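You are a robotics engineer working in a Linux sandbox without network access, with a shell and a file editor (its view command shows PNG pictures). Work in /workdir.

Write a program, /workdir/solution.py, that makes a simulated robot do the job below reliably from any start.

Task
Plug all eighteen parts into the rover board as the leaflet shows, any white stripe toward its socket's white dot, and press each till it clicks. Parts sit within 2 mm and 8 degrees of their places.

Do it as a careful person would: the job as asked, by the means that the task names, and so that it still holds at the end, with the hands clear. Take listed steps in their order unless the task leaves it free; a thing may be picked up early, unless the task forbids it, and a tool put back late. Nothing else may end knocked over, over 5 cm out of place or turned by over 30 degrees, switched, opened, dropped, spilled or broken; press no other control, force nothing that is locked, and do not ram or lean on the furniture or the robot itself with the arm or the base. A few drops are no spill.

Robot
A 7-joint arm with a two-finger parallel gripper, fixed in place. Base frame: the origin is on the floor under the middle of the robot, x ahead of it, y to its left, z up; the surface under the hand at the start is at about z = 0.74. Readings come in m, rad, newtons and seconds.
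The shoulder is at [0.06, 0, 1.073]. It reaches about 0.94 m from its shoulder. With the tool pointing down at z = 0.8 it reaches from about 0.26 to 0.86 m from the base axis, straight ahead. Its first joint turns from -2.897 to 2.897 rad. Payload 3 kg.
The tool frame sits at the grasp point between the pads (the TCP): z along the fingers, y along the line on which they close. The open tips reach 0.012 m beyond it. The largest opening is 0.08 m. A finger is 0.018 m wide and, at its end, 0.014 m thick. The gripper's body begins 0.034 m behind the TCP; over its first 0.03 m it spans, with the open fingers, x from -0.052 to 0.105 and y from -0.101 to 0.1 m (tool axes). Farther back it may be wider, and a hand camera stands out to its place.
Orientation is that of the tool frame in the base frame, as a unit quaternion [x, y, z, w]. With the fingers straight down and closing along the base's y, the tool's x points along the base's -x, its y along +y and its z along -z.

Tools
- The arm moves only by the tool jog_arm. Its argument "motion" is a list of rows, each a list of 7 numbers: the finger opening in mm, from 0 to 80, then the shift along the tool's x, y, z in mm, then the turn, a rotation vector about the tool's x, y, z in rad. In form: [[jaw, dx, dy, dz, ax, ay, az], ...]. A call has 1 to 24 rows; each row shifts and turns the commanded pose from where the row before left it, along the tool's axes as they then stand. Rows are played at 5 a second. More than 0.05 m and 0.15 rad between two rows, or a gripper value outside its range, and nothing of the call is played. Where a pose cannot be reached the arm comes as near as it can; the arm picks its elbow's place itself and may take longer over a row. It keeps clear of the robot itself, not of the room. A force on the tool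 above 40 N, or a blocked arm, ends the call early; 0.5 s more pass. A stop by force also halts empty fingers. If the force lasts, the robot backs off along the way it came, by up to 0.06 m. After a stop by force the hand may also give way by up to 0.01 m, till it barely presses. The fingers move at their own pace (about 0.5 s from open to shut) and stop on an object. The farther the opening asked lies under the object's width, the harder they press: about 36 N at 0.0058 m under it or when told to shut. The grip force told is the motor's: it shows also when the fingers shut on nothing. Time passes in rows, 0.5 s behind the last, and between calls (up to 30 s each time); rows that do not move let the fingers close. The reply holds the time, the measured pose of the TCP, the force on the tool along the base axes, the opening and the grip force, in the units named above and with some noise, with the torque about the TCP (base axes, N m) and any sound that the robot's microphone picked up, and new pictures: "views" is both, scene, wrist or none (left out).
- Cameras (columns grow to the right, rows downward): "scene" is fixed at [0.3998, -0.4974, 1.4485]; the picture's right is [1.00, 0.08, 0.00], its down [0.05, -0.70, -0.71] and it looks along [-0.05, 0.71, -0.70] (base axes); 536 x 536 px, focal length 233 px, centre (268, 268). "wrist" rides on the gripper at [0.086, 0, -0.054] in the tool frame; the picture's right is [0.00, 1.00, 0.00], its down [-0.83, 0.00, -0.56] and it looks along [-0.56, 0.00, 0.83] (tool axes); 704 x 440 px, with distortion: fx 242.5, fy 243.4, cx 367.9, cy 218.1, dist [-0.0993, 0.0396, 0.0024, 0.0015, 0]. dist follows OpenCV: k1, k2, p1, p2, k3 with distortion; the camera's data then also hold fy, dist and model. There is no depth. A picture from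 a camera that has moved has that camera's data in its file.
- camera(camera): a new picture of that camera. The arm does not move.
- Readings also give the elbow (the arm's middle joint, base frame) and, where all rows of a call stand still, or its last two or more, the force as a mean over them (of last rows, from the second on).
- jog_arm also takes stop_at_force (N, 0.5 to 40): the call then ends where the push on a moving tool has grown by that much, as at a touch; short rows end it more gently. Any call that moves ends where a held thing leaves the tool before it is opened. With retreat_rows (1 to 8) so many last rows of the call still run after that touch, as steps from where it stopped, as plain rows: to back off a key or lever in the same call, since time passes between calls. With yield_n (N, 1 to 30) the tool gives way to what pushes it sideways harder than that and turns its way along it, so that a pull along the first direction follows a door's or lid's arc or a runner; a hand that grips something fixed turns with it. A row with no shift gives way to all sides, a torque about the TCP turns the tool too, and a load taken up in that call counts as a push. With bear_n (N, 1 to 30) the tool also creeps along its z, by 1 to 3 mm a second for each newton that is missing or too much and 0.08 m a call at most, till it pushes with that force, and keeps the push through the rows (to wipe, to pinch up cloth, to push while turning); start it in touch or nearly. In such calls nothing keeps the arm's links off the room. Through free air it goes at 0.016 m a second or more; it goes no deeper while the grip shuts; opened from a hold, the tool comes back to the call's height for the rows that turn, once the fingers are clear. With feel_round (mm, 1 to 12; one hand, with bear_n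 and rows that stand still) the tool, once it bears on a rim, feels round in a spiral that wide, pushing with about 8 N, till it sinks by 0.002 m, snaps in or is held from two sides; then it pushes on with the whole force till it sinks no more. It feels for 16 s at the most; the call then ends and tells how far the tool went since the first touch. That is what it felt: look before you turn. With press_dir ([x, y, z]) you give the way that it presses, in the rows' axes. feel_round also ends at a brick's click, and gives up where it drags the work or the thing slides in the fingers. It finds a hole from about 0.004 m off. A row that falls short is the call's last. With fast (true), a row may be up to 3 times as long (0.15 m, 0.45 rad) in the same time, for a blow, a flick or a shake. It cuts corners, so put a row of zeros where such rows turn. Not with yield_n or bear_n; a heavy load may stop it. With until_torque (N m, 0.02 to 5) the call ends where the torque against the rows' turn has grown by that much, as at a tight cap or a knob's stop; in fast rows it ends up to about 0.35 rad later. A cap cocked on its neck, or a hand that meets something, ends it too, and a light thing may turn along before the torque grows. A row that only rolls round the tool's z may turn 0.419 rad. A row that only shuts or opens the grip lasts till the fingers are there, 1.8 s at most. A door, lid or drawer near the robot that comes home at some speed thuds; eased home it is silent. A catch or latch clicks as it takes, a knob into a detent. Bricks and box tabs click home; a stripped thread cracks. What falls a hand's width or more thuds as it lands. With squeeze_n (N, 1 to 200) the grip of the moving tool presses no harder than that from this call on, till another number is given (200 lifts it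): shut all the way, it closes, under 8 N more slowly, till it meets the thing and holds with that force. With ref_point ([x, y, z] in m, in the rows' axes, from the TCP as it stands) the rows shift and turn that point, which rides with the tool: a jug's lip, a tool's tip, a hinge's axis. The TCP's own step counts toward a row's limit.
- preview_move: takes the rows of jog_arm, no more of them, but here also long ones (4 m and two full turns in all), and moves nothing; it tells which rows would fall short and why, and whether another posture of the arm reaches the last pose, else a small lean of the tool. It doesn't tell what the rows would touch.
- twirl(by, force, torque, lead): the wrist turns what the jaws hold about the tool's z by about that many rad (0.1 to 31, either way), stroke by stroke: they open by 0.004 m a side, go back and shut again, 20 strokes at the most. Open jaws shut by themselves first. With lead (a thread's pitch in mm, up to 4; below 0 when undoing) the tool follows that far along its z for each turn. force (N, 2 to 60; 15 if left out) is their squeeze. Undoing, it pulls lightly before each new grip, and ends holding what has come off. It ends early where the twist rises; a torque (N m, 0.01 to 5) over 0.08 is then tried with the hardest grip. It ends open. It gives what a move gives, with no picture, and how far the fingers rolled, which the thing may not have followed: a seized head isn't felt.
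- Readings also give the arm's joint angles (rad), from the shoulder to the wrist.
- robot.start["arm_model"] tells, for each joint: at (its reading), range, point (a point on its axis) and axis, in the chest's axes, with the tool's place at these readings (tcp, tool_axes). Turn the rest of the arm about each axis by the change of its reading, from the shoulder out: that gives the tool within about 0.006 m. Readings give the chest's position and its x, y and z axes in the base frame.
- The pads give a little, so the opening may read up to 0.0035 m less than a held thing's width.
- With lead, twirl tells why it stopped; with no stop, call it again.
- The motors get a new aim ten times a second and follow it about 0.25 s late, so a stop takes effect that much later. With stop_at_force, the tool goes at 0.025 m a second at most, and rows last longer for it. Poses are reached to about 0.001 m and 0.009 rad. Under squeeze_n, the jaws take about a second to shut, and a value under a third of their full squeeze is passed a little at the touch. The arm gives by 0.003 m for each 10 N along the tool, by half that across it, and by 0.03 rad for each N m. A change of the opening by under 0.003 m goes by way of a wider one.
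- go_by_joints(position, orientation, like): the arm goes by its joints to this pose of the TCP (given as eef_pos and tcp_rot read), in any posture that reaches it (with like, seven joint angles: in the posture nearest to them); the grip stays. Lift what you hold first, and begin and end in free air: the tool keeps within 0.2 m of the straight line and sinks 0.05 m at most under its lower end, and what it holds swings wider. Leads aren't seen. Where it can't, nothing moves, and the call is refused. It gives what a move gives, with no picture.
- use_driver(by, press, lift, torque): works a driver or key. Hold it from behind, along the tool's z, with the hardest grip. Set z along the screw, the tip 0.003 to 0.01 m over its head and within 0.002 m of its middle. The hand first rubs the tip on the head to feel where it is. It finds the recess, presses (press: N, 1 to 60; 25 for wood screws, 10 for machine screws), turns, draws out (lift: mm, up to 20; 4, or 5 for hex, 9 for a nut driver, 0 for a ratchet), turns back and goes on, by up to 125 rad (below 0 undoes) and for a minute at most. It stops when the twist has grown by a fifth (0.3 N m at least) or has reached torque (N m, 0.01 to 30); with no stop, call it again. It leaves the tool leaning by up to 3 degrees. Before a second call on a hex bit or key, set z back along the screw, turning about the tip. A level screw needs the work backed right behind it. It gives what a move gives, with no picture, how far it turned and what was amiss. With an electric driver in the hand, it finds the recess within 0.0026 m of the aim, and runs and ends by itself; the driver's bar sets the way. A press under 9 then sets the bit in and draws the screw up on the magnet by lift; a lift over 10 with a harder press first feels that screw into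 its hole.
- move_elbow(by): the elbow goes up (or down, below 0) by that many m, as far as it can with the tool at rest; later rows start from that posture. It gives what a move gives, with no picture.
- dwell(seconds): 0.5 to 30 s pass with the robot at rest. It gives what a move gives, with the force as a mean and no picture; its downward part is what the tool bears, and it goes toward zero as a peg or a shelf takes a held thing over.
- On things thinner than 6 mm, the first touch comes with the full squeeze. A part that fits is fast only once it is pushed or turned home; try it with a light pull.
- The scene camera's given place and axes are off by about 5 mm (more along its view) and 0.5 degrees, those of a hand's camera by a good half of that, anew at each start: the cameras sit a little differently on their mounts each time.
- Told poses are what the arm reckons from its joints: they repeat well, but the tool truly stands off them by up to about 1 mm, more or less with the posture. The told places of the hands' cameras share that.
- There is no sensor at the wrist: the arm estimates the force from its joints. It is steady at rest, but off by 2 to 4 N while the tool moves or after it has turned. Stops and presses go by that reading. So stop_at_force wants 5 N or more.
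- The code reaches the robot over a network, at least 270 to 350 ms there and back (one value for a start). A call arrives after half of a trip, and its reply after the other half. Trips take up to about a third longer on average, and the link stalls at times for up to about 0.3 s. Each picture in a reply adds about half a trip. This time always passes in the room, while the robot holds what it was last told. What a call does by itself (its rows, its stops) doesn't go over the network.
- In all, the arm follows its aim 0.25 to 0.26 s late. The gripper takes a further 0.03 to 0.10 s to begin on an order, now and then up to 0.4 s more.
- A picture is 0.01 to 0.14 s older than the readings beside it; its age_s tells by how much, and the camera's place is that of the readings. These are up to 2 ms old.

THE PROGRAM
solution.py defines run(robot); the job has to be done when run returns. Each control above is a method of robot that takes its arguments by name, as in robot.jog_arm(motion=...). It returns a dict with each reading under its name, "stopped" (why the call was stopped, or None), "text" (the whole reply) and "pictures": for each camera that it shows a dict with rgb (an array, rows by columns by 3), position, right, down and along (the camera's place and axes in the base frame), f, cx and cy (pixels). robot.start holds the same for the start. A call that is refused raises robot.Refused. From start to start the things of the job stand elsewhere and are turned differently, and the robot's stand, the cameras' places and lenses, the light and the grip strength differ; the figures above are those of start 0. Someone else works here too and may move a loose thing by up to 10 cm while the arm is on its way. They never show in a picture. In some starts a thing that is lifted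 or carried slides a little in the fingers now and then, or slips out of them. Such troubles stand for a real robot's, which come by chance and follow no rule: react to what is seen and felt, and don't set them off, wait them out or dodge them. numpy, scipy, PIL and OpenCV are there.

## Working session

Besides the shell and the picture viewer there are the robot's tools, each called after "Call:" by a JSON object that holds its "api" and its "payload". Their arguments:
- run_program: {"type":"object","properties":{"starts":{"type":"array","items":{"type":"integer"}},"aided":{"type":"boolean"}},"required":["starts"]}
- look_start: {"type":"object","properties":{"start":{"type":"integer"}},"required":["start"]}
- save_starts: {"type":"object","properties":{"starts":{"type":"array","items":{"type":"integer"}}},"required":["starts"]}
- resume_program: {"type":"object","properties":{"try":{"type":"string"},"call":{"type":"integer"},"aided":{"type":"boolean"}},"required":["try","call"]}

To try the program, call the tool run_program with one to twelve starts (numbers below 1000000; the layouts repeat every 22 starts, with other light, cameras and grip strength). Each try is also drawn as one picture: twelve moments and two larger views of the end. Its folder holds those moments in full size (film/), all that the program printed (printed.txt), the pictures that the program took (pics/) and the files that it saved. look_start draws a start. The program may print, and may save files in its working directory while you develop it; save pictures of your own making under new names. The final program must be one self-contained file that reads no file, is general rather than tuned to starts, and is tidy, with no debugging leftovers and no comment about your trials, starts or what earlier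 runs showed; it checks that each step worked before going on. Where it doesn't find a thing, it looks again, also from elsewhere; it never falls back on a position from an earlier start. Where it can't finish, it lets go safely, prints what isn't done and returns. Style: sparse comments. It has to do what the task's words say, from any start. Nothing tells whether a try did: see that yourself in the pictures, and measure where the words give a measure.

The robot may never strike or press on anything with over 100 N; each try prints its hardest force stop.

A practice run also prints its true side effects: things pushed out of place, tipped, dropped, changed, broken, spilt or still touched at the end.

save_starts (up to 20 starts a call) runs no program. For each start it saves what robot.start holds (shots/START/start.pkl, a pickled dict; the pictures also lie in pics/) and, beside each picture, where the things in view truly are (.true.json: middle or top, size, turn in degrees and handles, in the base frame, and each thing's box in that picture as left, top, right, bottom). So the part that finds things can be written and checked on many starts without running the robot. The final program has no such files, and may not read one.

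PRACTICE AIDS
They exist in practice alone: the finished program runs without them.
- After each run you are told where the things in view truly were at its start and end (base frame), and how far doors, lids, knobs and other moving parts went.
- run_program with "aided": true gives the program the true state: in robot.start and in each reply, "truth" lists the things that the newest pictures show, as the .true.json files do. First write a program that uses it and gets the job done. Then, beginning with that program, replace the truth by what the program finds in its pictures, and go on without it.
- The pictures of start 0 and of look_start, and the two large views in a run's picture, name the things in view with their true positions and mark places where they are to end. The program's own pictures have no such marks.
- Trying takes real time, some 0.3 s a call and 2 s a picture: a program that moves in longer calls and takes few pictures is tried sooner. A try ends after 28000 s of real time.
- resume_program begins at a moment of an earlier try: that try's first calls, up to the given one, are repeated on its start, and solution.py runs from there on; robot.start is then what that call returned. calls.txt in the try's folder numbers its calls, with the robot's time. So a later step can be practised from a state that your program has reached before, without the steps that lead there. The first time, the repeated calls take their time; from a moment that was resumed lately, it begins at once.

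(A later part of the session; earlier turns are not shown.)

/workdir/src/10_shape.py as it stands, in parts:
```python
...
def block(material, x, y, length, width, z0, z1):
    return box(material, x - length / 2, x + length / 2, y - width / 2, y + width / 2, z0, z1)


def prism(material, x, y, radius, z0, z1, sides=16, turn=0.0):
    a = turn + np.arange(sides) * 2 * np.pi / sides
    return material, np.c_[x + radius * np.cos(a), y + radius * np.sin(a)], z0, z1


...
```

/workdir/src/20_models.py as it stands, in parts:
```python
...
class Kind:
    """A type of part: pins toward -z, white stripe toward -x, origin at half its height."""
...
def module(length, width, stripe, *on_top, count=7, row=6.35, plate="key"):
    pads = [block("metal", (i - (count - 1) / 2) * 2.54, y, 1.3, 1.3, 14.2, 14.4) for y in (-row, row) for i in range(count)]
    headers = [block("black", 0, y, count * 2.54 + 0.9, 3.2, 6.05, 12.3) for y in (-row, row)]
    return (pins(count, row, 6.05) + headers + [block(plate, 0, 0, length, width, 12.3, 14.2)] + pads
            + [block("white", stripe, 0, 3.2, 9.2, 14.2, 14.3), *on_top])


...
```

```bash
cd /workdir; cat src/20_models.py src/30_fit.py
```

```text
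TABLE = 740.0
BOARD_TOP = 761.6
SOCKET_TOP = 7.3


class Socket:
    """A place on the board: x runs along the rows, away from the white dots, and y toward the leaflet."""

    def __init__(self, label, kind, step, x, y, length, width, row=0.0, dot=None):
        self.label, self.kind, self.step, self.at = label, kind, step, np.array([x, y, 0.0])
        self.dot = None if dot is None else self.at - dot * EX
        solids = [s for k in {-row, row} for s in frame("black", x, y + k, length, width, 1.03, 0, SOCKET_TOP)]
        self.boxes = [(np.array([x - length / 2, y + k - width / 2, 0]), np.array([x + length / 2, y + k + width / 2, SOCKET_TOP]))
                      for k in {-row, row}]
        self.shape = Shape(solids + ([] if dot is None else [prism("white", x - dot, y, 2.9, 0, 0.1)]))
        self.half = length / 2 + 12


SOCKETS = (
    [Socket(f"MOTOR {i + 1}", "terminal plug", 2, 42 * i - 105, 51, 23, 10.4, 0, 17.0) for i in range(4)]
    + [Socket("7.5 A", "brown fuse", 2, 65, 60.8, 18.5, 6.1), Socket("10 A", "red fuse", 2, 105, 60.8, 18.5, 6.1),
       Socket("15 A", "blue fuse", 2, 85, 34, 18.5, 6.1)]
    + [Socket(f"DRIVE {i + 1}", "motor driver", 3, 42 * i - 105, 0, 22.6, 6.2, 6.33, 16.5) for i in range(4)]
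    + [Socket(f"K{i + 1}", "relay", 3, 65 + 40 * i, 0, 19.2, 6.1, 5.5, 15.4) for i in range(2)]
    + [Socket("MCU", "controller", 4, -91, -50, 42.2, 6.2, 7.6, 27.0), Socket("GYRO", "gyro", 4, -32, -50, 22.6, 6.2, 6.33, 16.5),
       Socket("RADIO", "radio", 4, 17, -50, 22.6, 6.2, 6.33, 20.0), Socket("5 V", "regulator", 4, 65, -50, 22.6, 6.2, 6.33, 17.0),
       Socket("BUZZER", "buzzer", 4, 105, -50, 14.2, 6.2)])
PCB = np.array([-126.0, -76.0, -1.6]), np.array([126.0, 76.0, 0.0])


class Kind:
    """A type of part: pins toward -z, white stripe toward -x, origin at half its height."""

    def __init__(self, solids, colour, symmetric=False):
        self.height = max(s[3] for s in solids)
        self.shape, self.colour, self.symmetric = Shape(solids, (0, 0, self.height / 2)), np.array(colour, float), symmetric
        self.size = self.shape.hi.max(0) - self.shape.lo.min(0)


def pins(count, row, height):
    return [block("gold", (i - (count - 1) / 2) * 2.54, y, 0.7, 0.7, 0, height) for y in sorted({-row, row}) for i in range(count)]


def module(length, width, stripe, *on_top, count=7, row=6.35, plate="key"):
    pads = [block("metal", (i - (count - 1) / 2) * 2.54, y, 1.3, 1.3, 14.2, 14.4) for y in (-row, row) for i in range(count)]
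    headers = [block("black", 0, y, count * 2.54 + 0.9, 3.2, 6.05, 12.3) for y in (-row, row)]
    return (pins(count, row, 6.05) + headers + [block(plate, 0, 0, length, width, 12.3, 14.2)] + pads
            + [block("white", stripe, 0, 3.2, 9.2, 14.2, 14.3), *on_top])


def fuse(colour):
    return Kind([block("metal", x, 0, 5.3, 0.7, 0, 6.8) for x in (-4.6, 4.6)] + [block("key", 0, 0, 18.4, 5.0, 6.8, 19.1)], colour, True)


KINDS = {
    "motor driver": Kind(module(20.6, 15.4, -8.5, *[block("metal1", 4, y * 1.32, 9.1, 1.0, 14.2, 23.2) for y in (-3, -1, 1, 3)]), (0, 0, 0)),
    "gyro": Kind(module(20.5, 16.6, -8.5, block("black1", -1, 0, 4.8, 4.8, 14.2, 15.2), block("gold1", 6.85, 0, 3.9, 6.7, 14.2, 16.6)), (0, 0, 0)),
    "radio": Kind(module(29, 16.3, -13, block("metal1", -2.35, 0, 11.2, 8.9, 14.2, 16.2), prism("gold1", 10.6, 0, 3.05, 14.2, 24.2, 6),
                         plate="black1"), (0, 0, 0)),
    "regulator": Kind(module(22.5, 17.4, -9.6, block("metal1", -2.06, 0, 7.7, 7.7, 14.2, 18.6), prism("metal2", 7, 0, 3.1, 14.2, 21.4, 12)), (0, 0, 0)),
    "controller": Kind(module(44.6, 18.6, -20.5, prism("black1", 1.7, 0, 5.6, 14.2, 15.2, 4), block("metal1", -10.8, 0, 3.8, 5.65, 14.2, 15.7),
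                              block("metal2", 18.8, 0, 8.2, 7.5, 14.2, 17.7), count=15, row=7.62), (0, 0, 0)),
    "relay": Kind(pins(5, 5.5, 6.3) + [block("key", 0, 0, 19.4, 15.5, 6.3, 22), block("white", -7.45, 0, 3.1, 13.3, 22, 22.1)], (0, 0, 0)),
    "terminal plug": Kind([block("key1", 0, 0, 18.8, 5.7, 0, 6.4), block("key", 0, 0, 22.5, 12.5, 6.4, 20.1), block("white", -9.1, 0, 3.1, 11.1, 20.1, 20.2)]
                          + [s for x in -4.43 + 4.39 * np.arange(4) for s in (prism("metal", x, -3, 1.8, 20.1, 20.2, 10),
                                                                             block("black", x, 3, 3, 3, 20.1, 20.2))], (0, 0, 0)),
    "brown fuse": fuse((0, 0, 0)), "red fuse": fuse((0, 0, 0)), "blue fuse": fuse((0, 0, 0)),
    "buzzer": Kind(pins(3, 0, 6.4) + [block("key", 0, 0, 15.5, 15.5, 6.4, 9.2), prism("key1", 0, 0, 7.3, 9.2, 18), prism("black", 0, 0, 1.6, 18, 18.1, 10)],
                   (0, 0, 0), True)}
# ---------------------------------------------------------------- pictures and model fitting

CAMERA = pose(np.c_[EY, unit(np.array([-0.827, 0, -0.562])), unit(np.array([-0.562, 0, 0.827]))], (86, 0, -54))
OPPONENT = np.array([[1, 1, 1], [1.2247, -1.2247, 0], [0.7071, 0.7071, -1.4142]], np.float32) / 3
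FINE = 3


class Lens:
    """What is learnt about the hand camera: its true mounting, colour cast and softness."""

    def __init__(self):
        self.mount, self.gain, self.softness = np.eye(4), np.ones(3, np.float32), 1.0


class Picture:
    def __init__(self, reading, lens):
        data = reading["pictures"]["wrist"]
        u, _, v = np.linalg.svd(np.c_[data["right"], data["down"], data["along"]])
        self.told = pose(u @ v, np.array(data["position"]) * 1000)
        self.rgb, self.lens = data["rgb"], lens
        self.focal = np.array([data["f"], data.get("fy", data["f"])])
        self.centre = np.array([data["cx"], data["cy"]])
        self.dist = np.array(data.get("dist", np.zeros(5)), float)
        self.tool = pose(Rotation.from_quat(reading["tcp_rot"]).as_matrix(), np.array(reading["eef_pos"]) * 1000)
        self.opening = reading["width"] * 1000
        self.clear = np.ones(self.rgb.shape[:2], np.uint8)
        self.hide(self.tool, corners([-60, -110, -45], [24, 110, -32]))
        for side in (-1, 1):
            for lo, hi in (((-11, -1.5, -11), (11, 17, 14)), ((-12, 7, -45), (12, 31, -8))):
                self.hide(self.tool, (corners(lo, hi) + EY * self.opening / 2) * [1, side, 1])

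    @property
    def T(self):
        return self.told @ self.lens.mount

    def pixels(self, P):
        """Pixel places of points in the camera's frame."""
        depth = np.maximum(P[..., 2], 0.3 * norm(P))
        x, y = P[..., 0] / depth, P[..., 1] / depth
        k1, k2, p1, p2, k3 = self.dist
        r = x * x + y * y
        g = 1 + r * (k1 + r * (k2 + r * k3))
        bent = np.stack([x * g + 2 * p1 * x * y + p2 * (r + 2 * x * x), y * g + p1 * (r + 2 * y * y) + 2 * p2 * x * y], -1)
        return (bent * self.focal + self.centre).astype(np.float32)

    def project(self, points):
        return self.pixels(apply(inv(self.T), points))

    def hide(self, T, points):
        outline = cv2.convexHull(self.project(apply(T, points)))
        cv2.fillConvexPoly(self.clear, np.round(outline).astype(np.int32), 0)

    def sample(self, pixels, smooth=0.0):
        rgb = self.rgb.astype(np.float32) * self.lens.gain
        rgb = blur(rgb, smooth) if smooth > 0.3 else rgb
        colours = cv2.remap(rgb, pixels, None, cv2.INTER_CUBIC, borderMode=cv2.BORDER_REPLICATE)
        return np.maximum(colours, 0), cv2.remap(self.clear, pixels, None, cv2.INTER_NEAREST) > 0

    def shows(self, points):
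        uv = np.round(self.project(points)).astype(int)
        inside = ((uv >= 0) & (uv < self.clear.shape[::-1])).all(-1)
        uv = np.where(inside[..., None], uv, 0)
        return inside & (self.clear[uv[..., 1], uv[..., 0]] > 0)


def corners(lo, hi):
    return np.array(list(itertools.product(*zip(lo, hi))), float)


class Crop:
    """A square pinhole view of one spot, cut from a picture at `step` mm a pixel."""

    def __init__(self, picture, spot, half, step):
        distance = norm(spot - picture.T[:3, 3])
        self.T = pose(facing(spot - picture.T[:3, 3]), picture.T[:3, 3])
        self.inverse, self.step = inv(self.T), step
        self.size, self.focal = int(2 * half / step), distance / step
        u = (np.arange(self.size) - (self.size - 1) / 2) / self.focal
        self.rays = np.stack(np.broadcast_arrays(u[None], u[:, None], 1.0), -1)
        pixels = picture.pixels(self.rays @ (picture.T[:3, :3].T @ self.T[:3, :3]).T)
        mid = self.size // 2
        scale = np.sqrt(abs(np.linalg.det(pixels[[mid, mid + 1], [mid + 1, mid]] - pixels[mid, mid]))) + 1e-6
        softness = max(picture.lens.softness, 0.6 * scale)
        rgb, self.valid = picture.sample(pixels, np.sqrt(softness ** 2 - picture.lens.softness ** 2))
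        self.softness = min(softness / scale, 5.0)
        self.level = max(np.median(rgb.mean(2)[self.valid]) if self.valid.any() else 0, 20)
        self.image = rgb @ OPPONENT.T / np.float32(self.level + 10)
        rows = np.arange(self.size * FINE) // FINE
        self.cell = rows[:, None] * self.size + rows


class Match:
    """A shape drawn into a crop, its faces shaded to suit the crop best."""

    def __init__(self, shape, T, crop):
        self.shape, self.crop, self.T, n = shape, crop, crop.inverse @ T, crop.size
        self.faces = shape.render(self.T, crop.focal * FINE, n * FINE)
        shades = shape.shade[self.faces]
        self.used = np.flatnonzero(np.bincount(np.r_[0, shades.ravel()]))
        count = len(self.used)
        index = np.searchsorted(self.used, np.arange(self.used[-1] + 1))[shades]
        cover = np.bincount((crop.cell * count + index).ravel(), minlength=n * n * count)
        self.cover = blur(cover.astype(np.float32).reshape(n, n, count) / FINE ** 2, crop.softness)
        ground = self.cover[..., :1]
        free = ((ground[..., 0] > 0.97) & crop.valid).astype(np.float32)[..., None]
        stack = np.concatenate([crop.image * free, free], 2)
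        wide = 1.0 + 1.3 * crop.softness
        stack = blur(stack, wide) + 0.02 * cv2.blur(stack, (15, 15))
        backdrop = stack[..., :3] / (stack[..., 3:] + 1e-6)
        rest = crop.image - ground * backdrop
        A = (self.cover[..., 1:] * crop.valid[..., None]).reshape(n * n, -1)
        area = A.sum(0) + 1e-3
        sums = A.T @ rest.reshape(-1, 3)
        means = A.T @ crop.image.reshape(-1, 3) / area[:, None]
        self.colours = np.linalg.solve(A.T @ A + np.diag(0.02 * area + 0.3), sums + means * (0.02 * area + 0.3)[:, None])
        self.model = ground * backdrop + (A @ self.colours.astype(np.float32)).reshape(n, n, 3)
        self.backdrop, self.wide = backdrop, wide
        error = (crop.image - self.model) * crop.valid[..., None]
        self.error = error - 0.8 * blur(error, 2 * wide)
        self.spread = 0.02 + 0.05 * blur(np.maximum(crop.image[..., 0], self.model[..., 0]), 1.5)
        self.misfit = np.sum(self.error ** 2, 2) / self.spread ** 2

    def normal_equations(self):
        """For a small shift and turn of the shape along its own axes."""
        crop, cover = self.crop, self.cover
        gx, gy = (cv2.Sobel(self.model, -1, *d, scale=1 / 8) for d in ((1, 0), (0, 1)))
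        edges = cv2.erode(crop.valid.astype(np.uint8), np.ones((3, 3))) & (cover.max(2) < 0.97)
        at = np.nonzero(edges)
        depth = self.shape.depth(self.T, self.faces[FINE // 2::FINE, FINE // 2::FINE], crop.rays).astype(np.float32)
        depth = cv2.erode(depth, np.ones((2 * int(crop.softness + 1) + 1,) * 2))[at]
        depth = np.where(depth < 9e3, depth, self.T[2, 3])
        rays, gx, gy = crop.rays[at], gx[at], gy[at]
        pull = np.stack([gx, gy, -gx * rays[:, :1] - gy * rays[:, 1:2]], -1) * (-crop.focal / depth)[:, None, None]
        pull = pull @ self.T[:3, :3]
        J = np.concatenate([pull, np.cross(apply(inv(self.T), rays * depth[:, None])[:, None], pull)], 2)
        # an edge's weight must not grow with its contrast, nor with glare
        scale = self.spread[at] ** 2 + 0.1 * crop.softness ** 2 * np.sum(gx ** 2 + gy ** 2, 1)
        weight = 1 / (scale + 0.25 * np.sum(self.error[at] ** 2, 1))
        W = (J * weight[:, None, None]).reshape(-1, 6)
        return W.T @ J.reshape(-1, 6), W.T @ self.error[at].ravel()


def refine(pairs, T, prior=None, spread=None, rounds=8, settled=0.03):
    """Fit one pose to (shape, crop) pairs; returns it and its information matrix."""
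    hold = np.diag(1 / np.square(spread)) if spread is not None else np.zeros((6, 6))
    reach = max(shape.radius for shape, _ in pairs)
    lever = np.r_[1, 1, 1, reach, reach, reach]
    for _ in range(rounds):
        H, g = (0.1 * sum(terms) for terms in zip(*(Match(s, T, c).normal_equations() for s, c in pairs)))
        if prior is not None:
            g = g + hold @ untwist(inv(T) @ prior)
        step = 1.3 * np.linalg.solve(H + hold + np.diag(0.3 * lever ** 2), g)
        if prior is not None:
            step /= np.maximum(1, 1 + 0.3 * np.diag(hold) / np.diag(H + hold))
        size = np.abs(step * lever).max()
        T = T @ twist(step * min(1, 2.5 * pairs[0][1].step / max(size, 1e-9)))
        if size < settled:
            break
    return T, H
```

```bash
cd /workdir; cat src/40_arm.py src/50_board.py; cat dev/load.py dev/build.py
```

```text
# ---------------------------------------------------------------- the arm

SHOULDER = np.array([60.0, 0.0, 1073.0])
TURN_RANGE = -1.95, 3.52


def pointing_down(heading, pitch=0.0):
    """Tool axes with the camera looking toward `heading`; a positive pitch lowers the camera."""
    return rot(EZ * heading) @ np.diag([-1.0, 1, -1]) @ rot(-EY * pitch)


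def attitude(T):
    """The tool's lean (a rotation vector), its heading, and that heading as the last joint sees it."""
    z = T[:3, 2]
    lean = unit(np.cross(-EZ, z)) * angle(-EZ, z)
    x = rot(-lean) @ T[:3, 0]
    wrist = T[:3, 3] - 207 * z - SHOULDER
    azimuth = np.arctan2(wrist[1], wrist[0])
    turn = (np.arctan2(-x[1], -x[0]) - azimuth + 0.75 * np.pi) % (2 * np.pi) - 0.75 * np.pi
    return lean, azimuth + turn, turn


def stretch(T):
    """Distance from the shoulder to the wrist; the arm is straight at 719."""
    d = T[:3, 3] - 207 * T[:3, 2] - SHOULDER
    along = d @ T[:3, 2]
    return np.hypot(along, np.sqrt(max(d @ d - along ** 2, 0)) - 88)


def reachable(T):
    return 250 < stretch(T) < 712 and TURN_RANGE[0] < attitude(T)[2] < TURN_RANGE[1]


def between(A, B, step=45.0, turn=0.13):
    """Poses from A (left out) to B, turning the way that the last joint allows."""
    (lean0, heading0, _), (lean1, heading1, _) = attitude(A), attitude(B)
    swing = np.hypot(1.1 * norm(lean1 - lean0), heading1 - heading0)
    count = int(max(1, np.ceil(norm(B[:3, 3] - A[:3, 3]) / step), np.ceil(swing / turn)))
    return [pose(rot(lean0 + f * (lean1 - lean0)) @ pointing_down(heading0 + f * (heading1 - heading0)),
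                 A[:3, 3] + f * (B[:3, 3] - A[:3, 3])) for f in np.arange(1, count + 1) / count]


def looking_at(spot, heading, height, back, pitch=0.0):
    """The tool pose that puts the camera that far above and behind a spot."""
    R = pointing_down(heading, pitch)
    eye = spot + height * EZ - back * np.array([np.cos(heading), np.sin(heading), 0])
    return pose(R, eye - R @ CAMERA[:3, 3])


class Arm:
    def __init__(self, robot):
        self.robot, self.lens, self.picture = robot, Lens(), None
        self.note(robot.start)
        self.jaw, self.aim = min(self.opening, 80.0), self.T

    def note(self, reading):
        self.reading = reading
        self.T = pose(Rotation.from_quat(reading["tcp_rot"]).as_matrix(), np.array(reading["eef_pos"]) * 1000)
        self.opening = reading["width"] * 1000
        self.force = np.array(reading.get("mean force", reading["ft_force"]))
        if "wrist" in reading["pictures"]:
            self.picture = Picture(reading, self.lens)

    def play(self, poses, jaw=None, look=False, **options):
        """Aim at the poses, one a row. False if the arm was stopped or fell short."""
        self.jaw = self.jaw if jaw is None else float(np.clip(jaw, 0, 80))
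        while poses:
            now, poses = poses[:24], poses[24:]
            rows = [[self.jaw, *map(float, untwist(inv(a) @ b))] for a, b in zip([self.aim] + now, now)]
            self.note(self.robot.jog_arm(motion=rows, views="wrist" if look and not poses else "none", **options))
            failed = self.reading["stopped"] or "out of reach" in self.reading["text"]
            self.aim = self.T if failed or "bear_n" in options or "yield_n" in options else now[-1]
            if failed:
                return False
        return True

    def move(self, *stops, step=45.0, **options):
        poses = []
        for stop in stops:
            poses += between(poses[-1] if poses else self.aim, stop, step) + [stop]
        return self.play(poses + [stops[-1]], **options)

    def wait(self, rows=3, **options):
        return self.play([self.aim] * rows, **options)

    def settle(self, goal, close=0.25):
        """Correct the aim until the tool stands at the goal."""
        for _ in range(5):
            miss = untwist(inv(self.T) @ goal)
            if norm(miss[:3]) < close and norm(miss[3:]) < close / 50:
                return True
            if norm(miss[:3]) > 6 or not self.play([self.aim @ twist(0.9 * miss)] * 2):
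                return False
        return norm(self.T[:3, 3] - goal[:3, 3]) < 3 * close
# ---------------------------------------------------------------- finding the board

def plan_view(picture, T, lo, hi, step):
    """The plane z = 0 of the frame T as seen in a picture; rows run along y."""
    x, y = np.meshgrid(np.arange(lo[0], hi[0], step), np.arange(lo[1], hi[1], step))
    P = apply(inv(picture.T) @ T, np.stack([x, y, 0 * x], -1))
    rgb, valid = picture.sample(picture.pixels(P))
    return rgb, valid & (P[..., 2] > 0.4 * norm(P)), norm(P)


def greenness(rgb):
    return ramp((rgb[..., 1] - np.maximum(rgb[..., 0], rgb[..., 2])) / (rgb[..., 1] + 15), 0.06, 0.16)


def board_outline(picture):
    """The likeliest place of a green plate of the board's size, and the share of it that is seen."""
    lo, step = np.array([-400.0, -1000.0]), 4.0
    rgb, valid, distance = plan_view(picture, pose(p=BOARD_TOP * EZ), lo, (1100, 1000), step)
    green = ((2 * cv2.morphologyEx(greenness(rgb), cv2.MORPH_CLOSE, np.ones((5, 5))) - 1) * (valid & (distance < 800))).astype(np.float32)
    x, y = np.meshgrid(*[(np.arange(91) - 45) * step] * 2)
    best = -1e9, None
    for heading in np.arange(0, 180, 4) * DEG:
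        c, s = np.cos(heading), np.sin(heading)
        outside = np.maximum(abs(c * x + s * y) - PCB[1][0], abs(c * y - s * x) - PCB[1][1])
        plate = (outside < 0) / np.sum(outside < 0)
        score = cv2.filter2D(green, -1, plate, borderType=cv2.BORDER_CONSTANT)
        score -= cv2.filter2D(np.maximum(green, 0), -1, ((outside > 4) & (outside < 24)) * 2 * plate.max(), borderType=cv2.BORDER_CONSTANT)
        _, top, _, at = cv2.minMaxLoc(score)
        if top > best[0]:
            best = top, pose(rot(EZ * heading), (*(lo + step * np.array(at)), BOARD_TOP))
    score, T = best
    return (T if T[:3, 1] @ (T[:3, 3] - SHOULDER) > 0 else T @ pose(rot(EZ * np.pi))), score


def dot_contrast(picture, T):
    """How well the white dots and dark sockets stand out if the board is at T."""
    dots = np.array([s.dot for s in SOCKETS if s.dot is not None])
    walls = np.array([(lo + hi) / 2 + EX * k * (hi - lo) for s in SOCKETS[4:] for lo, hi in s.boxes for k in (-0.35, 0.35)])
    grey = np.log(blur(picture.rgb[..., 0].astype(np.float32), 0.8) + 15)
    local = grey - cv2.medianBlur(grey, 5) + grey - blur(grey, 5)
    values = [cv2.remap(local, picture.project(np.einsum("nij,kj->nki", T[:, :3, :3], P) + T[:, None, :3, 3]), None, cv2.INTER_LINEAR)
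              for P in (dots, walls)]
    return np.minimum(values[0], 1).mean(1) - values[1].mean(1)


def snap_to_dots(picture, T):
    for reach in (14, 3):
        grid = np.linspace(-reach, reach, 15)
        tries = np.array([T @ twist([x, y, 0, 0, 0, a / 200]) for x in grid for y in grid for a in grid])
        scores = dot_contrast(picture, tries)
        T = tries[np.argmax(scores)]
    return T, scores.max()


def socket_crops(picture, T, coarse=1.0, farthest=260):
    pairs = []
    for socket in SOCKETS:
        spot = apply(T, socket.at + (-3, 0, 3))
        ray = spot - picture.T[:3, 3]
        if norm(ray) < farthest and -unit(ray)[2] > 0.45 and picture.shows(apply(T, socket.at + corners((-16, -7, 0), (10, 7, 5)))).any():
            pairs.append((socket.shape, Crop(picture, spot, socket.half, coarse * max(0.45, norm(ray) / 280))))
    return pairs


def locate_board(picture, T, spread, coarse=(1.0,), farthest=260):
    """The board's pose in one picture, with its information matrix."""
    prior, H = T, np.zeros((6, 6))
    for factor in coarse:
        pairs = socket_crops(picture, T, factor, farthest)
        if pairs:
            T, H = refine(pairs, T, prior, spread, 7, 0.05 * factor)
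    return T, H


def calibrate(lens, sightings, board):
    """Fit the camera's mounting and the board's place to (picture, board in the camera's frame, information)."""
    weights = []
    for picture, seen, H in sightings:
        covariance = np.linalg.inv(H + 1e-6 * np.eye(6)) + np.diag(np.square([0.3, 0.3, 0.3, 0.002, 0.002, 0.001]))
        weights.append(np.linalg.cholesky(np.linalg.inv(covariance)).T)

    def unpack(x):
        return twist(x[:6]), board @ twist([*x[6:9], 0, 0, x[9]])

    def errors(x):
        mount, T = unpack(x)
        fits = [W @ untwist(inv(picture.told @ mount @ seen) @ T) for (picture, seen, _), W in zip(sightings, weights)]
        return np.r_[np.concatenate(fits), x[:3] / 4, x[3:6] / 0.007, (T[2, 3] - BOARD_TOP) / HEIGHT_DOUBT]

    fit = least_squares(errors, np.r_[untwist(lens.mount), np.zeros(4)], x_scale=[1, 1, 1, .005, .005, .005, 1, 1, 1, .005],
                        loss="soft_l1", f_scale=2)
    lens.mount, board = unpack(fit.x)
    return board, fit.fun[:-7].reshape(-1, 6)


HEIGHT_DOUBT = 0.2


def estimate_softness(picture, board):
    lens, errors, options = picture.lens, [], (0.6, 0.8, 1.0, 1.2, 1.45, 1.7, 2.0, 2.4)
    pairs = socket_crops(picture, board)
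    scale = lens.softness
    for softness in options:
        total = 0
        for shape, crop in pairs:
            before, crop.softness = crop.softness, crop.softness * softness / scale
            match = Match(shape, board, crop)
            if not errors:
                crop.near = cv2.dilate((match.cover[..., 0] < 0.9).astype(np.uint8), np.ones((5, 5))) > 0
            total += np.sum(np.square(crop.image - match.model)[crop.near & crop.valid])
            crop.softness = before
        errors.append(total)
    return options[int(np.argmin(errors))]
import os
os.environ['OPENBLAS_NUM_THREADS']='1'
import glob,pickle,time,sys
for _f in sorted(glob.glob('/workdir/src/*.py')): exec(compile(open(_f).read(),_f,'exec'))
np.set_printoptions(precision=2,suppress=True,linewidth=200)
_IO=np.linalg.inv(OPPONENT)
def show(im,k=3,g=0.7,s=110):
    rgb=np.clip(im@_IO.T*s/255,0,1)**g*255
    return cv2.resize(rgb.astype(np.uint8)[...,::-1],None,fx=k,fy=k,interpolation=cv2.INTER_CUBIC)
def overlay(m,k=3):
    im=show(m.crop.image,k); f=m.shape.shade[m.shape.render(m.T,m.crop.focal*k,m.crop.size*k)]
    e=np.zeros(f.shape,bool); e[1:]|=f[1:]!=f[:-1]; e[:,1:]|=f[:,1:]!=f[:,:-1]
    im[e]=(im[e]*0.45+np.array([0,255,255])*0.55).astype(np.uint8); return im
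def grid(ims,cols):
    ims=list(ims); h=max(i.shape[0] for i in ims); w=max(i.shape[1] for i in ims)
    ims=[cv2.copyMakeBorder(i,0,h-i.shape[0],0,w-i.shape[1],0) for i in ims]
    while len(ims)%cols: ims.append(ims[0]*0)
    return np.vstack([np.hstack(ims[i:i+cols]) for i in range(0,len(ims),cols)])
def readlog(run): return [o for o in pickle.load(open(f'/workdir/runs/{run}/log.pkl','rb')) if 'wrist' in o['pictures']]
import glob,sys
txt='\n\n'.join(open(f).read() for f in sorted(glob.glob('/workdir/src/*.py')))
for extra in sys.argv[1:]: txt+='\n\n'+open(extra).read()
open('/workdir/solution.py','w').write(txt)
print(len(txt.split('\n')),'lines')
```

```bash
cd /workdir/dev; cat t_view.py t_ref.py t_mosaic.py t_cal.py; cat x_depth.py; cat x_collect.py
```

```text
from load import *
C=pickle.load(open('cal.pkl','rb'))
def parts(run):
    L=readlog(run); lens=Lens(); lens.mount,lens.softness,B,tab=C[run]; by={}
    for o in L:
        if o['tag'] and isinstance(o['tag'][0],int): by.setdefault(o['tag'][0],[]).append(o)
    out=[]
    for i,os_ in by.items():
        _,name,X=os_[0]['tag']
        ts=[t for o in os_ for t in o['truth'] if t['name']==name]+[t for t in L[0].get('all',[]) if t['name']==name]
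        t=min(ts,key=lambda t:norm(np.subtract(t['centre'],X)))
        out.append((t,[Picture(o,lens) for o in os_]))
    return out,B
if __name__=='__main__':
    ims=[]
    for run in C:
        for t,pics in parts(run)[0]:
            if (t['name'][:4] in('gyro','buzz') and run!='004_start0') or (t['name'][:3] in('red',) and run[-2:] in('16','t5')) or (t['name'][:5] in('relay','termi') and t['tilt']==90 and run[-2:] in ('t3','t5')):
                print(run,t['name'],t['tilt'],len(pics))
                for p in pics[1:4]:
                    c=Crop(p,np.array(t['centre'])*1000,18,0.3); ims.append(show(c.image,2))
    cv2.imwrite('/tmp/a.png',grid(ims,6))
from t_view import *
def cost(sh,T,cs): return sum(np.log1p(Match(sh,T,c).misfit)[c.valid].sum() for c in cs)
def work(run):
    out=[]
    for t,pics in parts(run)[0]:
        lens=pics[0].lens; lens.softness=.85; lens.gain=(C[run][3].mean()/C[run][3]).astype(np.float32)
        k=t['name'].replace(' module',''); sh=KINDS[k].shape; X=np.array(t['centre'])*1000; pics=pics[::max(1,len(pics)//5)][:6]
        co=[Crop(q,X,sh.radius+6,0.8) for q in pics[:4]]; fi=[Crop(q,X,sh.radius+4,0.4) for q in pics]; tl=t['tilt']*DEG; best=[]
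        for ax in (np.arange(0,360,30)*DEG if t['tilt']>3 else [0]):
            R=rot(np.array([np.cos(ax),np.sin(ax),0])*tl)
            for y in ([np.arctan2(R[1,0],R[0,0])] if abs(R[2,0])<0.9 else np.arctan2(R[1,1],R[0,1])+np.arange(4)*np.pi/2):
                T=pose(rot(EZ*(t['yaw']*DEG-y))@R,X); T,_=refine([(sh,c) for c in co],T,T,[1,1,1,.2,.2,.2],rounds=6); best.append((cost(sh,T,co),len(best),T))
        T=min(best)[2]; T,_=refine([(sh,c) for c in fi],T,rounds=10); col=[]
        for c in fi:
            m=Match(sh,T,c); area=m.cover.sum((0,1))
            for j,u in enumerate(m.used[1:]):
                pure=(m.cover[...,j+1]>0.75*m.cover[...,j+1].max())&c.valid
                if m.cover[...,j+1].max()>.45 and pure.any(): col.append((sh.material[u],area[j+1]*.16,c.image[pure].mean(0)))
        out.append(dict(run=run,t=t,kind=k,T=T,col=col)); print(run,k,len(pics),t['tilt'],round(np.degrees(angle(T[:3,2],EZ))),(T[:3,3]-X).round(1),flush=True) if abs(np.degrees(angle(T[:3,2],EZ))-t['tilt'])>4 or norm(T[:3,3]-X)>2 else 0
    return out
if __name__=='__main__':
    import multiprocessing as mp
    R=sum(mp.Pool(2).map(work,list(C),1),[]); pickle.dump(R,open('ref.pkl','wb'))
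    import collections
    S=collections.defaultdict(list)
    for r in R:
        for mat,area,c in r['col']: S[(r['kind'] if mat=='key' else '*',mat)].append((area,np.log(c[0]+.05),*(c[1:]/(c[0]+.1))))
    for k,v in sorted(S.items()):
        v=np.array(v); w=v[:,0]; sat=norm(v[:,2:]); m=np.average(v[:,2:],0,w); h0=np.arctan2(m[1],m[0]); hue=(np.arctan2(v[:,3],v[:,2])-h0+np.pi)%(2*np.pi)-np.pi
        q=lambda x:np.quantile(x,[.05,.5,.95],weights=w,method='inverted_cdf')
        print(k,len(v),'L',q(v[:,1]),'sat',q(sat),'hue',round(np.degrees(h0)),np.degrees(q(hue)).round())
from load import *
C=pickle.load(open('cal.pkl','rb')); ims=[]
for run in sys.argv[1:]:
    L=readlog(run); lens=Lens(); lens.mount,_,B,tab=C[run]; acc=0; w=0
    for o in L:
        if o['tag'] in (('survey',),('board',),('first',)):
            p=Picture(o,lens); rgb,v,d=plan_view(p,shifted(B,-15*EZ),(-500,-350),(600,170),1.0); k=v*(200/d)**12; acc=acc+rgb*k[...,None]; w=w+k
    im=(np.clip(acc/(w[...,None]+1e-20)/230,0,1)**.7*255).astype(np.uint8)[::-1,:,::-1].copy()
    for x in range(-500,600,100): cv2.putText(im,str(x),(x+500,515),0,.4,(0,255,255)); cv2.line(im,(x+500,500),(x+500,520),(0,255,255))
    for y in range(-300,200,100): cv2.putText(im,str(y),(12,170-y),0,.4,(0,255,255)); cv2.line(im,(0,170-y),(10,170-y),(0,255,255))
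    ims.append(im)
cv2.imwrite('/tmp/a.png',np.vstack(ims))
from load import *
import load
def cal(run,verbose=True):
    L=readlog(run); lens=Lens()
    pics=[Picture(o,lens) for o in L if o['tag']==('board',)]
    B=L[0].get('board')
    if B is None: B,_=board_outline(pics[1]); B,_=snap_to_dots(pics[1],B)
    t=time.time(); S=[]
    for p in pics:
        T,c=snap_to_dots(p,B) if len(S)<3 else (B,0)
        T,H=locate_board(p,T,[3,3,3,.01,.01,.01],(2.5,1.0))
        S.append((p,inv(p.T)@T,H)); B,res=calibrate(lens,S,B)
        if len(S)==1: lens.softness=estimate_softness(p,p.T@S[0][1])
    S=[]
    for p in pics:
        T,H=locate_board(p,B,[1,1,1,.004,.004,.004]); S.append((p,inv(p.T)@T,H))
    B,res=calibrate(lens,S,B)
    so=[estimate_softness(p,p.T@s) for p,s,_ in S[:4]]; lens.softness=float(np.mean(so))
    tab=[]
    for p in pics:
        rgb,v,_=plan_view(p,shifted(B,-22*EZ),(160,-100),(260,40),4); tab.append(rgb[v])
    tab=np.median(np.concatenate(tab),0)
    print(run,len(pics),'mount(tool)',CAMERA[:3,:3]@lens.mount[:3,3],rotvec(lens.mount)*1e3,'board',B[:3,3],'soft',so,'table',tab,'res',np.sqrt((res**2).mean(0)),round(time.time()-t,1))
    return lens.mount,lens.softness,B,tab
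if __name__=='__main__':
    C={r:cal(r) for r in ['004_start0']+[f'006_start{s}' for s in (16,17,14,3,5,13)]}
    pickle.dump(C,open('cal.pkl','wb'))
import pickle,time
np.set_printoptions(precision=2,suppress=True,linewidth=200)
def cost(sh,T,cs): return sum(np.log1p(Match(sh,T,c).misfit)[c.valid].sum() for c in cs)
def run(robot):
    a=Arm(robot); a.lens.softness=0.9; log=[dict(robot.start,tag=('start',))]; TT={}
    def note(tag):
        log.append(dict(a.reading,tag=tag))
        for t in a.reading.get('truth',[]): TT[(t['name'],tuple(t['centre']))]=t
    def say(w):
        r=a.reading; extra=[l for l in r['text'].split('\n') if not l.startswith(('time','eef','tcp','ft_','mean f','moment','width','grasp_f','joint','elbow','chest'))]
        print('   ',w,apply(inv(B),a.T[:3,3]),'F',a.force@B[:3,:3],'w',round(a.opening,1),[e[:400 if 'bear' in w else 30] for e in extra if 'so far' not in e])
    note(0)
    B,_=board_outline(a.picture); Y=np.arctan2(B[1,1],B[0,1])
    a.move(looking_at(apply(B,[0,-20,0]),Y,260,110),look=True); note(('first',))
    B,_=board_outline(a.picture); B,c=snap_to_dots(a.picture,B); Y=np.arctan2(B[1,1],B[0,1]); S=[]
    for y,h,b,pt in ((-1.4,150,60,0),(-0.7,200,20,-0.35),(0,150,70,0),(0,130,140,0.35),(0.9,200,80,0),(1.6,150,60,0)):
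        T=looking_at(apply(B,[0,-20,0]),Y+y,h,b,pt)
        if not reachable(T): continue
        a.move(T,look=True); note(('board',)); p=a.picture
        T,c=snap_to_dots(p,B) if len(S)<3 else (B,0)
        T,H=locate_board(p,T,[3,3,3,.01,.01,.01],(2.5,1.0)); S.append((p,inv(p.T)@T,H)); B,res=calibrate(a.lens,S,B)
    print('board',B[:3,3],untwist(a.lens.mount)); log[0]['board']=B; log[0]['mount']=a.lens.mount
    ALL={'t1':('terminal plug',326,-228),'t2':('terminal plug',-6,-271),'bf':('blue fuse',89,-216),'br':('brown fuse',-94,-176),'m':('motor driver',254,-263),'r':('radio',124,-284),'bz':('buzzer',-252,-222),'k2':('relay',-65,-250),'k':('relay',186,11),'rg':('regulator',66,-282),'g':('gyro',-263,-46)}
    for key,label,axis,tilt,gz in (('rg','5 V',1,0,23),('r','RADIO',1,0,23),('m','DRIVE 4',1,0,23),('k2','K1',1,0,24)):
        kind,x,y=ALL[key]; K=KINDS[kind]; X=apply(B,[x,y,-10])
        a.move(shifted(a.T,30*EZ),looking_at(X,Y,130,50),look=True,jaw=60)
        t=min([t for t in a.reading['truth'] if t['name'].replace(' module','')==kind],key=lambda t:norm(np.array(t['centre'])*1000-X)); X=np.array(t['centre'])*1000
        P=pose(rot(EZ*t['yaw']*DEG),X); s=[s for s in SOCKETS if s.label==label]
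        goal=B@pose(p=s[0].at+(2+K.height/2)*EZ) if s else B@pose(p=(300,-60,-21.6+K.height/2))
        hs=(np.pi/2,) if axis==0 else (0,np.pi)
        opts=[(pose(pointing_down(h,tilt*DEG),(0,0,gz-K.height/2)),F) for h in hs for F in ([np.eye(4),twist([0,0,0,0,0,np.pi])] if K.symmetric or axis==0 else [np.eye(4)])]
        opts=[(G,F) for G,F in opts if reachable(shifted(P@F@G,40*EZ)) and reachable(P@F@G) and reachable(goal@G)]
        print(label,kind,X,t['tilt'],len(opts))
        if not opts: continue
        G,F=min(opts,key=lambda o:abs(attitude(P@o[1]@o[0])[2]-.8)+abs(attitude(goal@o[0])[2]-.8)+(0 if K.symmetric else 9*abs(o[1][0,0]-1)))
        pics=[]; h=attitude(P@F@G)[1]
        for d in np.array([1.6,.8,0])*(1 if attitude(P@F@G)[2]<.8 else -1):
            a.move(shifted(pose(pointing_down(h+d),X),45*EZ),look=True); pics.append(a.picture); note((label,'see'))
        for st in (.8,.38): P,H=refine([(K.shape,Crop(q,X,K.shape.radius+5,st)) for q in pics],P,P,[5,5,5,.003,.003,.3])
        print('    fit',P[:3,3]-X,round(np.degrees(np.arctan2(P[1,0],P[0,0]))-t['yaw'],1),'flipped',F[0,0]<0)
        if F[0,0]<0: G=F@G; goal=goal@F
        a.move(shifted(P@G,20*EZ),jaw=K.size[axis]+12); a.move(shifted(P@G,3*EZ),step=6); a.play([shifted(P@G,0*EZ)]*2); a.settle(P@G,.5); a.wait(1,look=True); note((label,'open')); say('down')
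        Hd=inv(a.T)@P; t0=a.reading['time']; a.wait(2,jaw=0,squeeze_n=4); a.wait(3,squeeze_n=200,look=True); say('shut'); note((label,'shut')); print('     grip',a.reading['grasp_force'])
        Hd[1,3]=0; Hd[:3,:3]=G[:3,:3].T
        up=a.T.copy(); up[2,3]=B[2,3]+65; a.move(up,look=True); note((label,'held')); q=a.picture
        Q0=a.T@Hd; fits=[]; cs=[Crop(q,Q0[:3,3],K.shape.radius+5,st) for st in (.6,.35)]
        for dz in (-1,0,1,2):
            Q=shifted(Q0,dz*EZ)
            for c in cs: Q,H=refine([(K.shape,c)],Q,Q0,[.1,.3,1,.03,.03,.02])
            fits.append((cost(K.shape,Q,cs[1:]),dz,Q))
        Q=min(fits)[2]; print('    inhand',untwist(inv(Q0)@Q)*[1,1,1,57,57,57],[round(f[0]) for f in fits])
        Hd=inv(a.T)@Q; tg=goal@inv(Hd); a.move(shifted(tg,45*EZ),shifted(tg,14*EZ),look=True); note((label,'over')); q=a.picture
        if s:
            B2,H=locate_board(q,B,[1,1,.3,.002,.002,.004],farthest=150); d=apply(B2,s[0].at)-apply(B,s[0].at); tg=shifted(tg,d*[1,1,0]); print('    board',d,'target',apply(inv(B),tg[:3,3]))
        for z in (11,9,7.5):
            a.play([shifted(a.aim,(shifted(tg,z*EZ)[:3,3]-a.T[:3,3])*[.7,.7,1])]*2)
        def brief(): return '%.1f/%.0f%s'%(a.T[2,3]-tg[2,3],a.force[2],'*SNAP*' if 'heard' in a.reading['text'] else '')
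        out=[]
        for k in range(40):
            a.play([shifted(a.aim,-0.7*EZ+(tg[:3,3]-a.T[:3,3])*[.3,.3,0]+a.force*[.1,.1,0])]*3); out.append(brief())
            if a.force[2]>(26 if label!='RADIO' else 15): break
        print('    press',' '.join(out)); a.wait(1,look=True); note((label,'in')); out=[]
        while a.force[2]>2: a.play([shifted(a.aim,2*EZ+a.force*[.2,.2,0])]*3); out.append(brief())
        print('    ease',' '.join(out))
        if label in ('DRIVE 4','K1'):
            out=[]
            for k in range(25):
                a.play([shifted(a.aim,1*EZ+a.force*[.1,.1,0])]*3); out.append(brief())
                if a.force[2]<-28 or a.T[2,3]-tg[2,3]>7: break
            print('    pull',' '.join(out)); a.wait(14,bear_n=18,yield_n=3); print('    again',brief()); a.wait(8,bear_n=1,yield_n=3)
        a.wait(2,jaw=K.size[axis]+5); a.move(shifted(a.aim,50*EZ),step=10,look=True); note((label,'out')); a.aim=a.T
        n=[t for t in a.reading['truth'] if t['name'].replace(' module','')==kind]; n=min(n,key=lambda t:norm(np.array(t['centre'])*1000-goal[:3,3]))
        print('    truth',(np.array(n['centre'])*1000-goal[:3,3])@B[:3,:3],n['tilt'],n['foot_top_z'])
    pickle.dump(log,open('log.pkl','wb'))
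import pickle,time
HAND=np.array([[x,y,z] for x in (-55,40) for y in (-105,105) for z in (-30,-150)]+[[0,y,12] for y in (-55,55)]+[[110,y,-33] for y in (-20,20)],float)
def run(robot):
    a=Arm(robot); t0=time.time(); log=[dict(robot.start,tag=('start',))]; TT={}
    def note(tag):
        log.append(dict(a.reading,tag=tag))
        for t in a.reading.get('truth',[]): TT[(t['name'],tuple(t['centre']))]=t
    B,_=board_outline(a.picture); Y=np.arctan2(B[1,1],B[0,1])
    a.move(looking_at(apply(B,[0,-20,0]),Y,260,110),look=True); note(('first',))
    B,_=board_outline(a.picture); B,c=snap_to_dots(a.picture,B); Y=np.arctan2(B[1,1],B[0,1]); log[0]['board']=B
    parts=lambda:[t for t in TT.values() if t['name'].endswith(('module','relay','plug','fuse'))]
    def free(T):
        P=apply(inv(B)@T,HAND)
        if (P[:,1]-80-(30 if P[:,0].min()>335 or P[:,0].max()<-150 else 0)>(P[:,2]+22)*0.6).any(): return False
        return P[:,0].min()>-385 and P[:,2].min()>13 and reachable(T)
    def shot(T,tag):
        if free(T): a.move(T,look=True); note(tag); return True
    for y,h,b,pt in ((-1.4,150,60,0),(-0.7,200,20,-0.35),(0,150,70,0),(0,130,140,0.35),(0.9,200,80,0),(1.6,150,60,0),(2.4,170,40,0),(3.1,170,30,0)):
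        shot(looking_at(apply(B,[0,-20,0]),Y+y,h,b,pt),('board',))
    for k,y in enumerate((-85,-185,-285)):
        for x in np.linspace(300,-250,5)[::-1 if k%2 else 1]:
            shot(looking_at(apply(B,[x,y,-15]),Y,190,0),('survey',))
    print('survey',len(log),len(parts()),round(time.time()-t0))
    rng=np.random.default_rng(0)
    for i,t in enumerate(sorted(parts(),key=lambda t:np.array(t['centre'])@B[:3,0])):
        c=np.array(t['centre'])*1000; az=np.arctan2(c[1],c[0]-60); first=True
        for j,y in enumerate(np.arange(-1.9+rng.random()*0.3,3.5,1.05)[::1 if i%2 else -1]):
            for h,b in ((92,65 if j%2 else 35),(100,110),(130,160)):
                T=looking_at(np.r_[c[:2],752],az+y,h,b)
                if free(T):
                    if first and free(shifted(T,50*EZ)): a.move(shifted(a.T,50*EZ),shifted(T,50*EZ))
                    first=False; shot(T,(i,t['name'],t['centre'])); break
    print(len(log),round(time.time()-t0))
    log[0]['all']=list(TT.values()); pickle.dump(log,open('log.pkl','wb'))
```

View /workdir/start0/pics/000_scene.png

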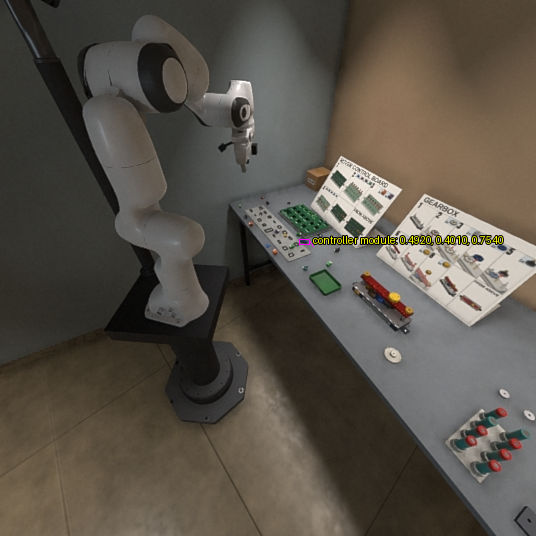

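```bash
cd /workdir; python3 - <<'E'
import re
s=open('src/20_models.py').read()
s=s.replace('count * 2.54 + 0.9, 3.2, 6.05, 12.3)','count * 2.54 + 1.1, 3.3, 6.05, 12.2)').replace('block(plate, 0, 0, length, width, 12.3, 14.2)','block(plate, 0, 0, length, width, 12.2, 14.2)')
s=s.replace('''Kind(module(20.6, 15.4, -8.5, *[block("metal1", 4, y * 1.32, 9.1, 1.0, 14.2, 23.2) for y in (-3, -1, 1, 3)]), (0, 0, 0))''','''Kind(module(20.6, 15.2, -8.5, block("metal2", 4, 0, 9.1, 8.8, 14.2, 15.1),
                                *[block("metal1", 4, y * 1.32, 9.1, 0.9, 15.1, 23.1) for y in (-3, -1, 1, 3)]), (0, 0, 0))''')
s=s.replace('block("metal1", -2.35, 0, 11.2, 8.9, 14.2, 16.2), prism("gold1", 10.6, 0, 3.05, 14.2, 24.2, 6)','block("metal1", -2.04, 0, 11.9, 8.9, 14.2, 16.2), prism("gold1", 10.8, 0, 3.05, 14.2, 23.9, 6)')
s=s.replace('module(22.5, 17.4, -9.6','module(22.5, 17.2, -9.6').replace('3.1, 14.2, 21.4, 12)','3.1, 14.2, 21.2, 12)')
s=s.replace('5.3, 0.7, 0, 6.8) for x in (-4.6, 4.6)] + [block("key", 0, 0, 18.4, 5.0, 6.8, 19.1)]','5.3, 0.7, 0, 6.7) for x in (-4.6, 4.6)] + [block("key", 0, 0, 18.4, 5.0, 6.7, 19.0)]')
s=s.replace('prism("metal", x, -3, 1.8, 20.1','prism("metal", x, -3, 1.65, 20.1')
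open('src/20_models.py','w').write(s)
E
cd dev; python3 t_mosaic.py 006_start16 006_start3 006_start5; cat ../shots/0/pics/*wrist*.true.json | head -c 1500
```

```text
{"time_s": 0.0, "things": [{"name": "controller module", "centre": [0.492, 0.401, 0.754], "size": [0.046, 0.019, 0.018], "yaw": 1.0, "tilt": 15, "foot_top_z": [0.739, 0.769], "box": [308, 257, 321, 275]}, {"name": "gyro module", "centre": [0.253, 0.823, 0.748], "size": [0.021, 0.017, 0.017], "yaw": 128.0, "tilt": 0, "foot_top_z": [0.74, 0.757], "box": [552, 146, 571, 164]}, {"name": "radio module", "centre": [0.643, 0.351, 0.752], "size": [0.03, 0.017, 0.025], "yaw": 15.0, "tilt": 0, "foot_top_z": [0.74, 0.765], "box": [297, 303, 308, 317]}, {"name": "regulator module", "centre": [0.495, 0.221, 0.751], "size": [0.023, 0.018, 0.022], "yaw": -6.0, "tilt": 0, "foot_top_z": [0.74, 0.762], "box": [228, 258, 239, 271]}, {"name": "buzzer module", "centre": [0.404, 0.44, 0.755], "size": [0.016, 0.016, 0.018], "yaw": 5.0, "tilt": 93, "foot_top_z": [0.746, 0.763], "box": [324, 226, 333, 238]}, {"name": "motor driver module", "centre": [0.181, 0.601, 0.748], "size": [0.021, 0.016, 0.023], "yaw": -50.0, "tilt": 90, "foot_top_z": [0.74, 0.756], "box": [421, 95, 440, 113]}, {"name": "motor driver module", "centre": [0.29, 0.76, 0.75], "size": [0.021, 0.016, 0.023], "yaw": 41.0, "tilt": 83, "foot_top_z": [0.739, 0.762], "box": [507, 167, 524, 183]}, {"name": "motor driver module", "centre": [0.263, 0.626, 0.758], "size": [0.021, 0.016, 0.023], "yaw": -99.0, "tilt": 0, "foot_top_z": [0.747, 0.77], "box": [433, 154, 451, 167]}, {"name": "motor driver module", "centre": [0.361, 0.465, 0.758], 
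```

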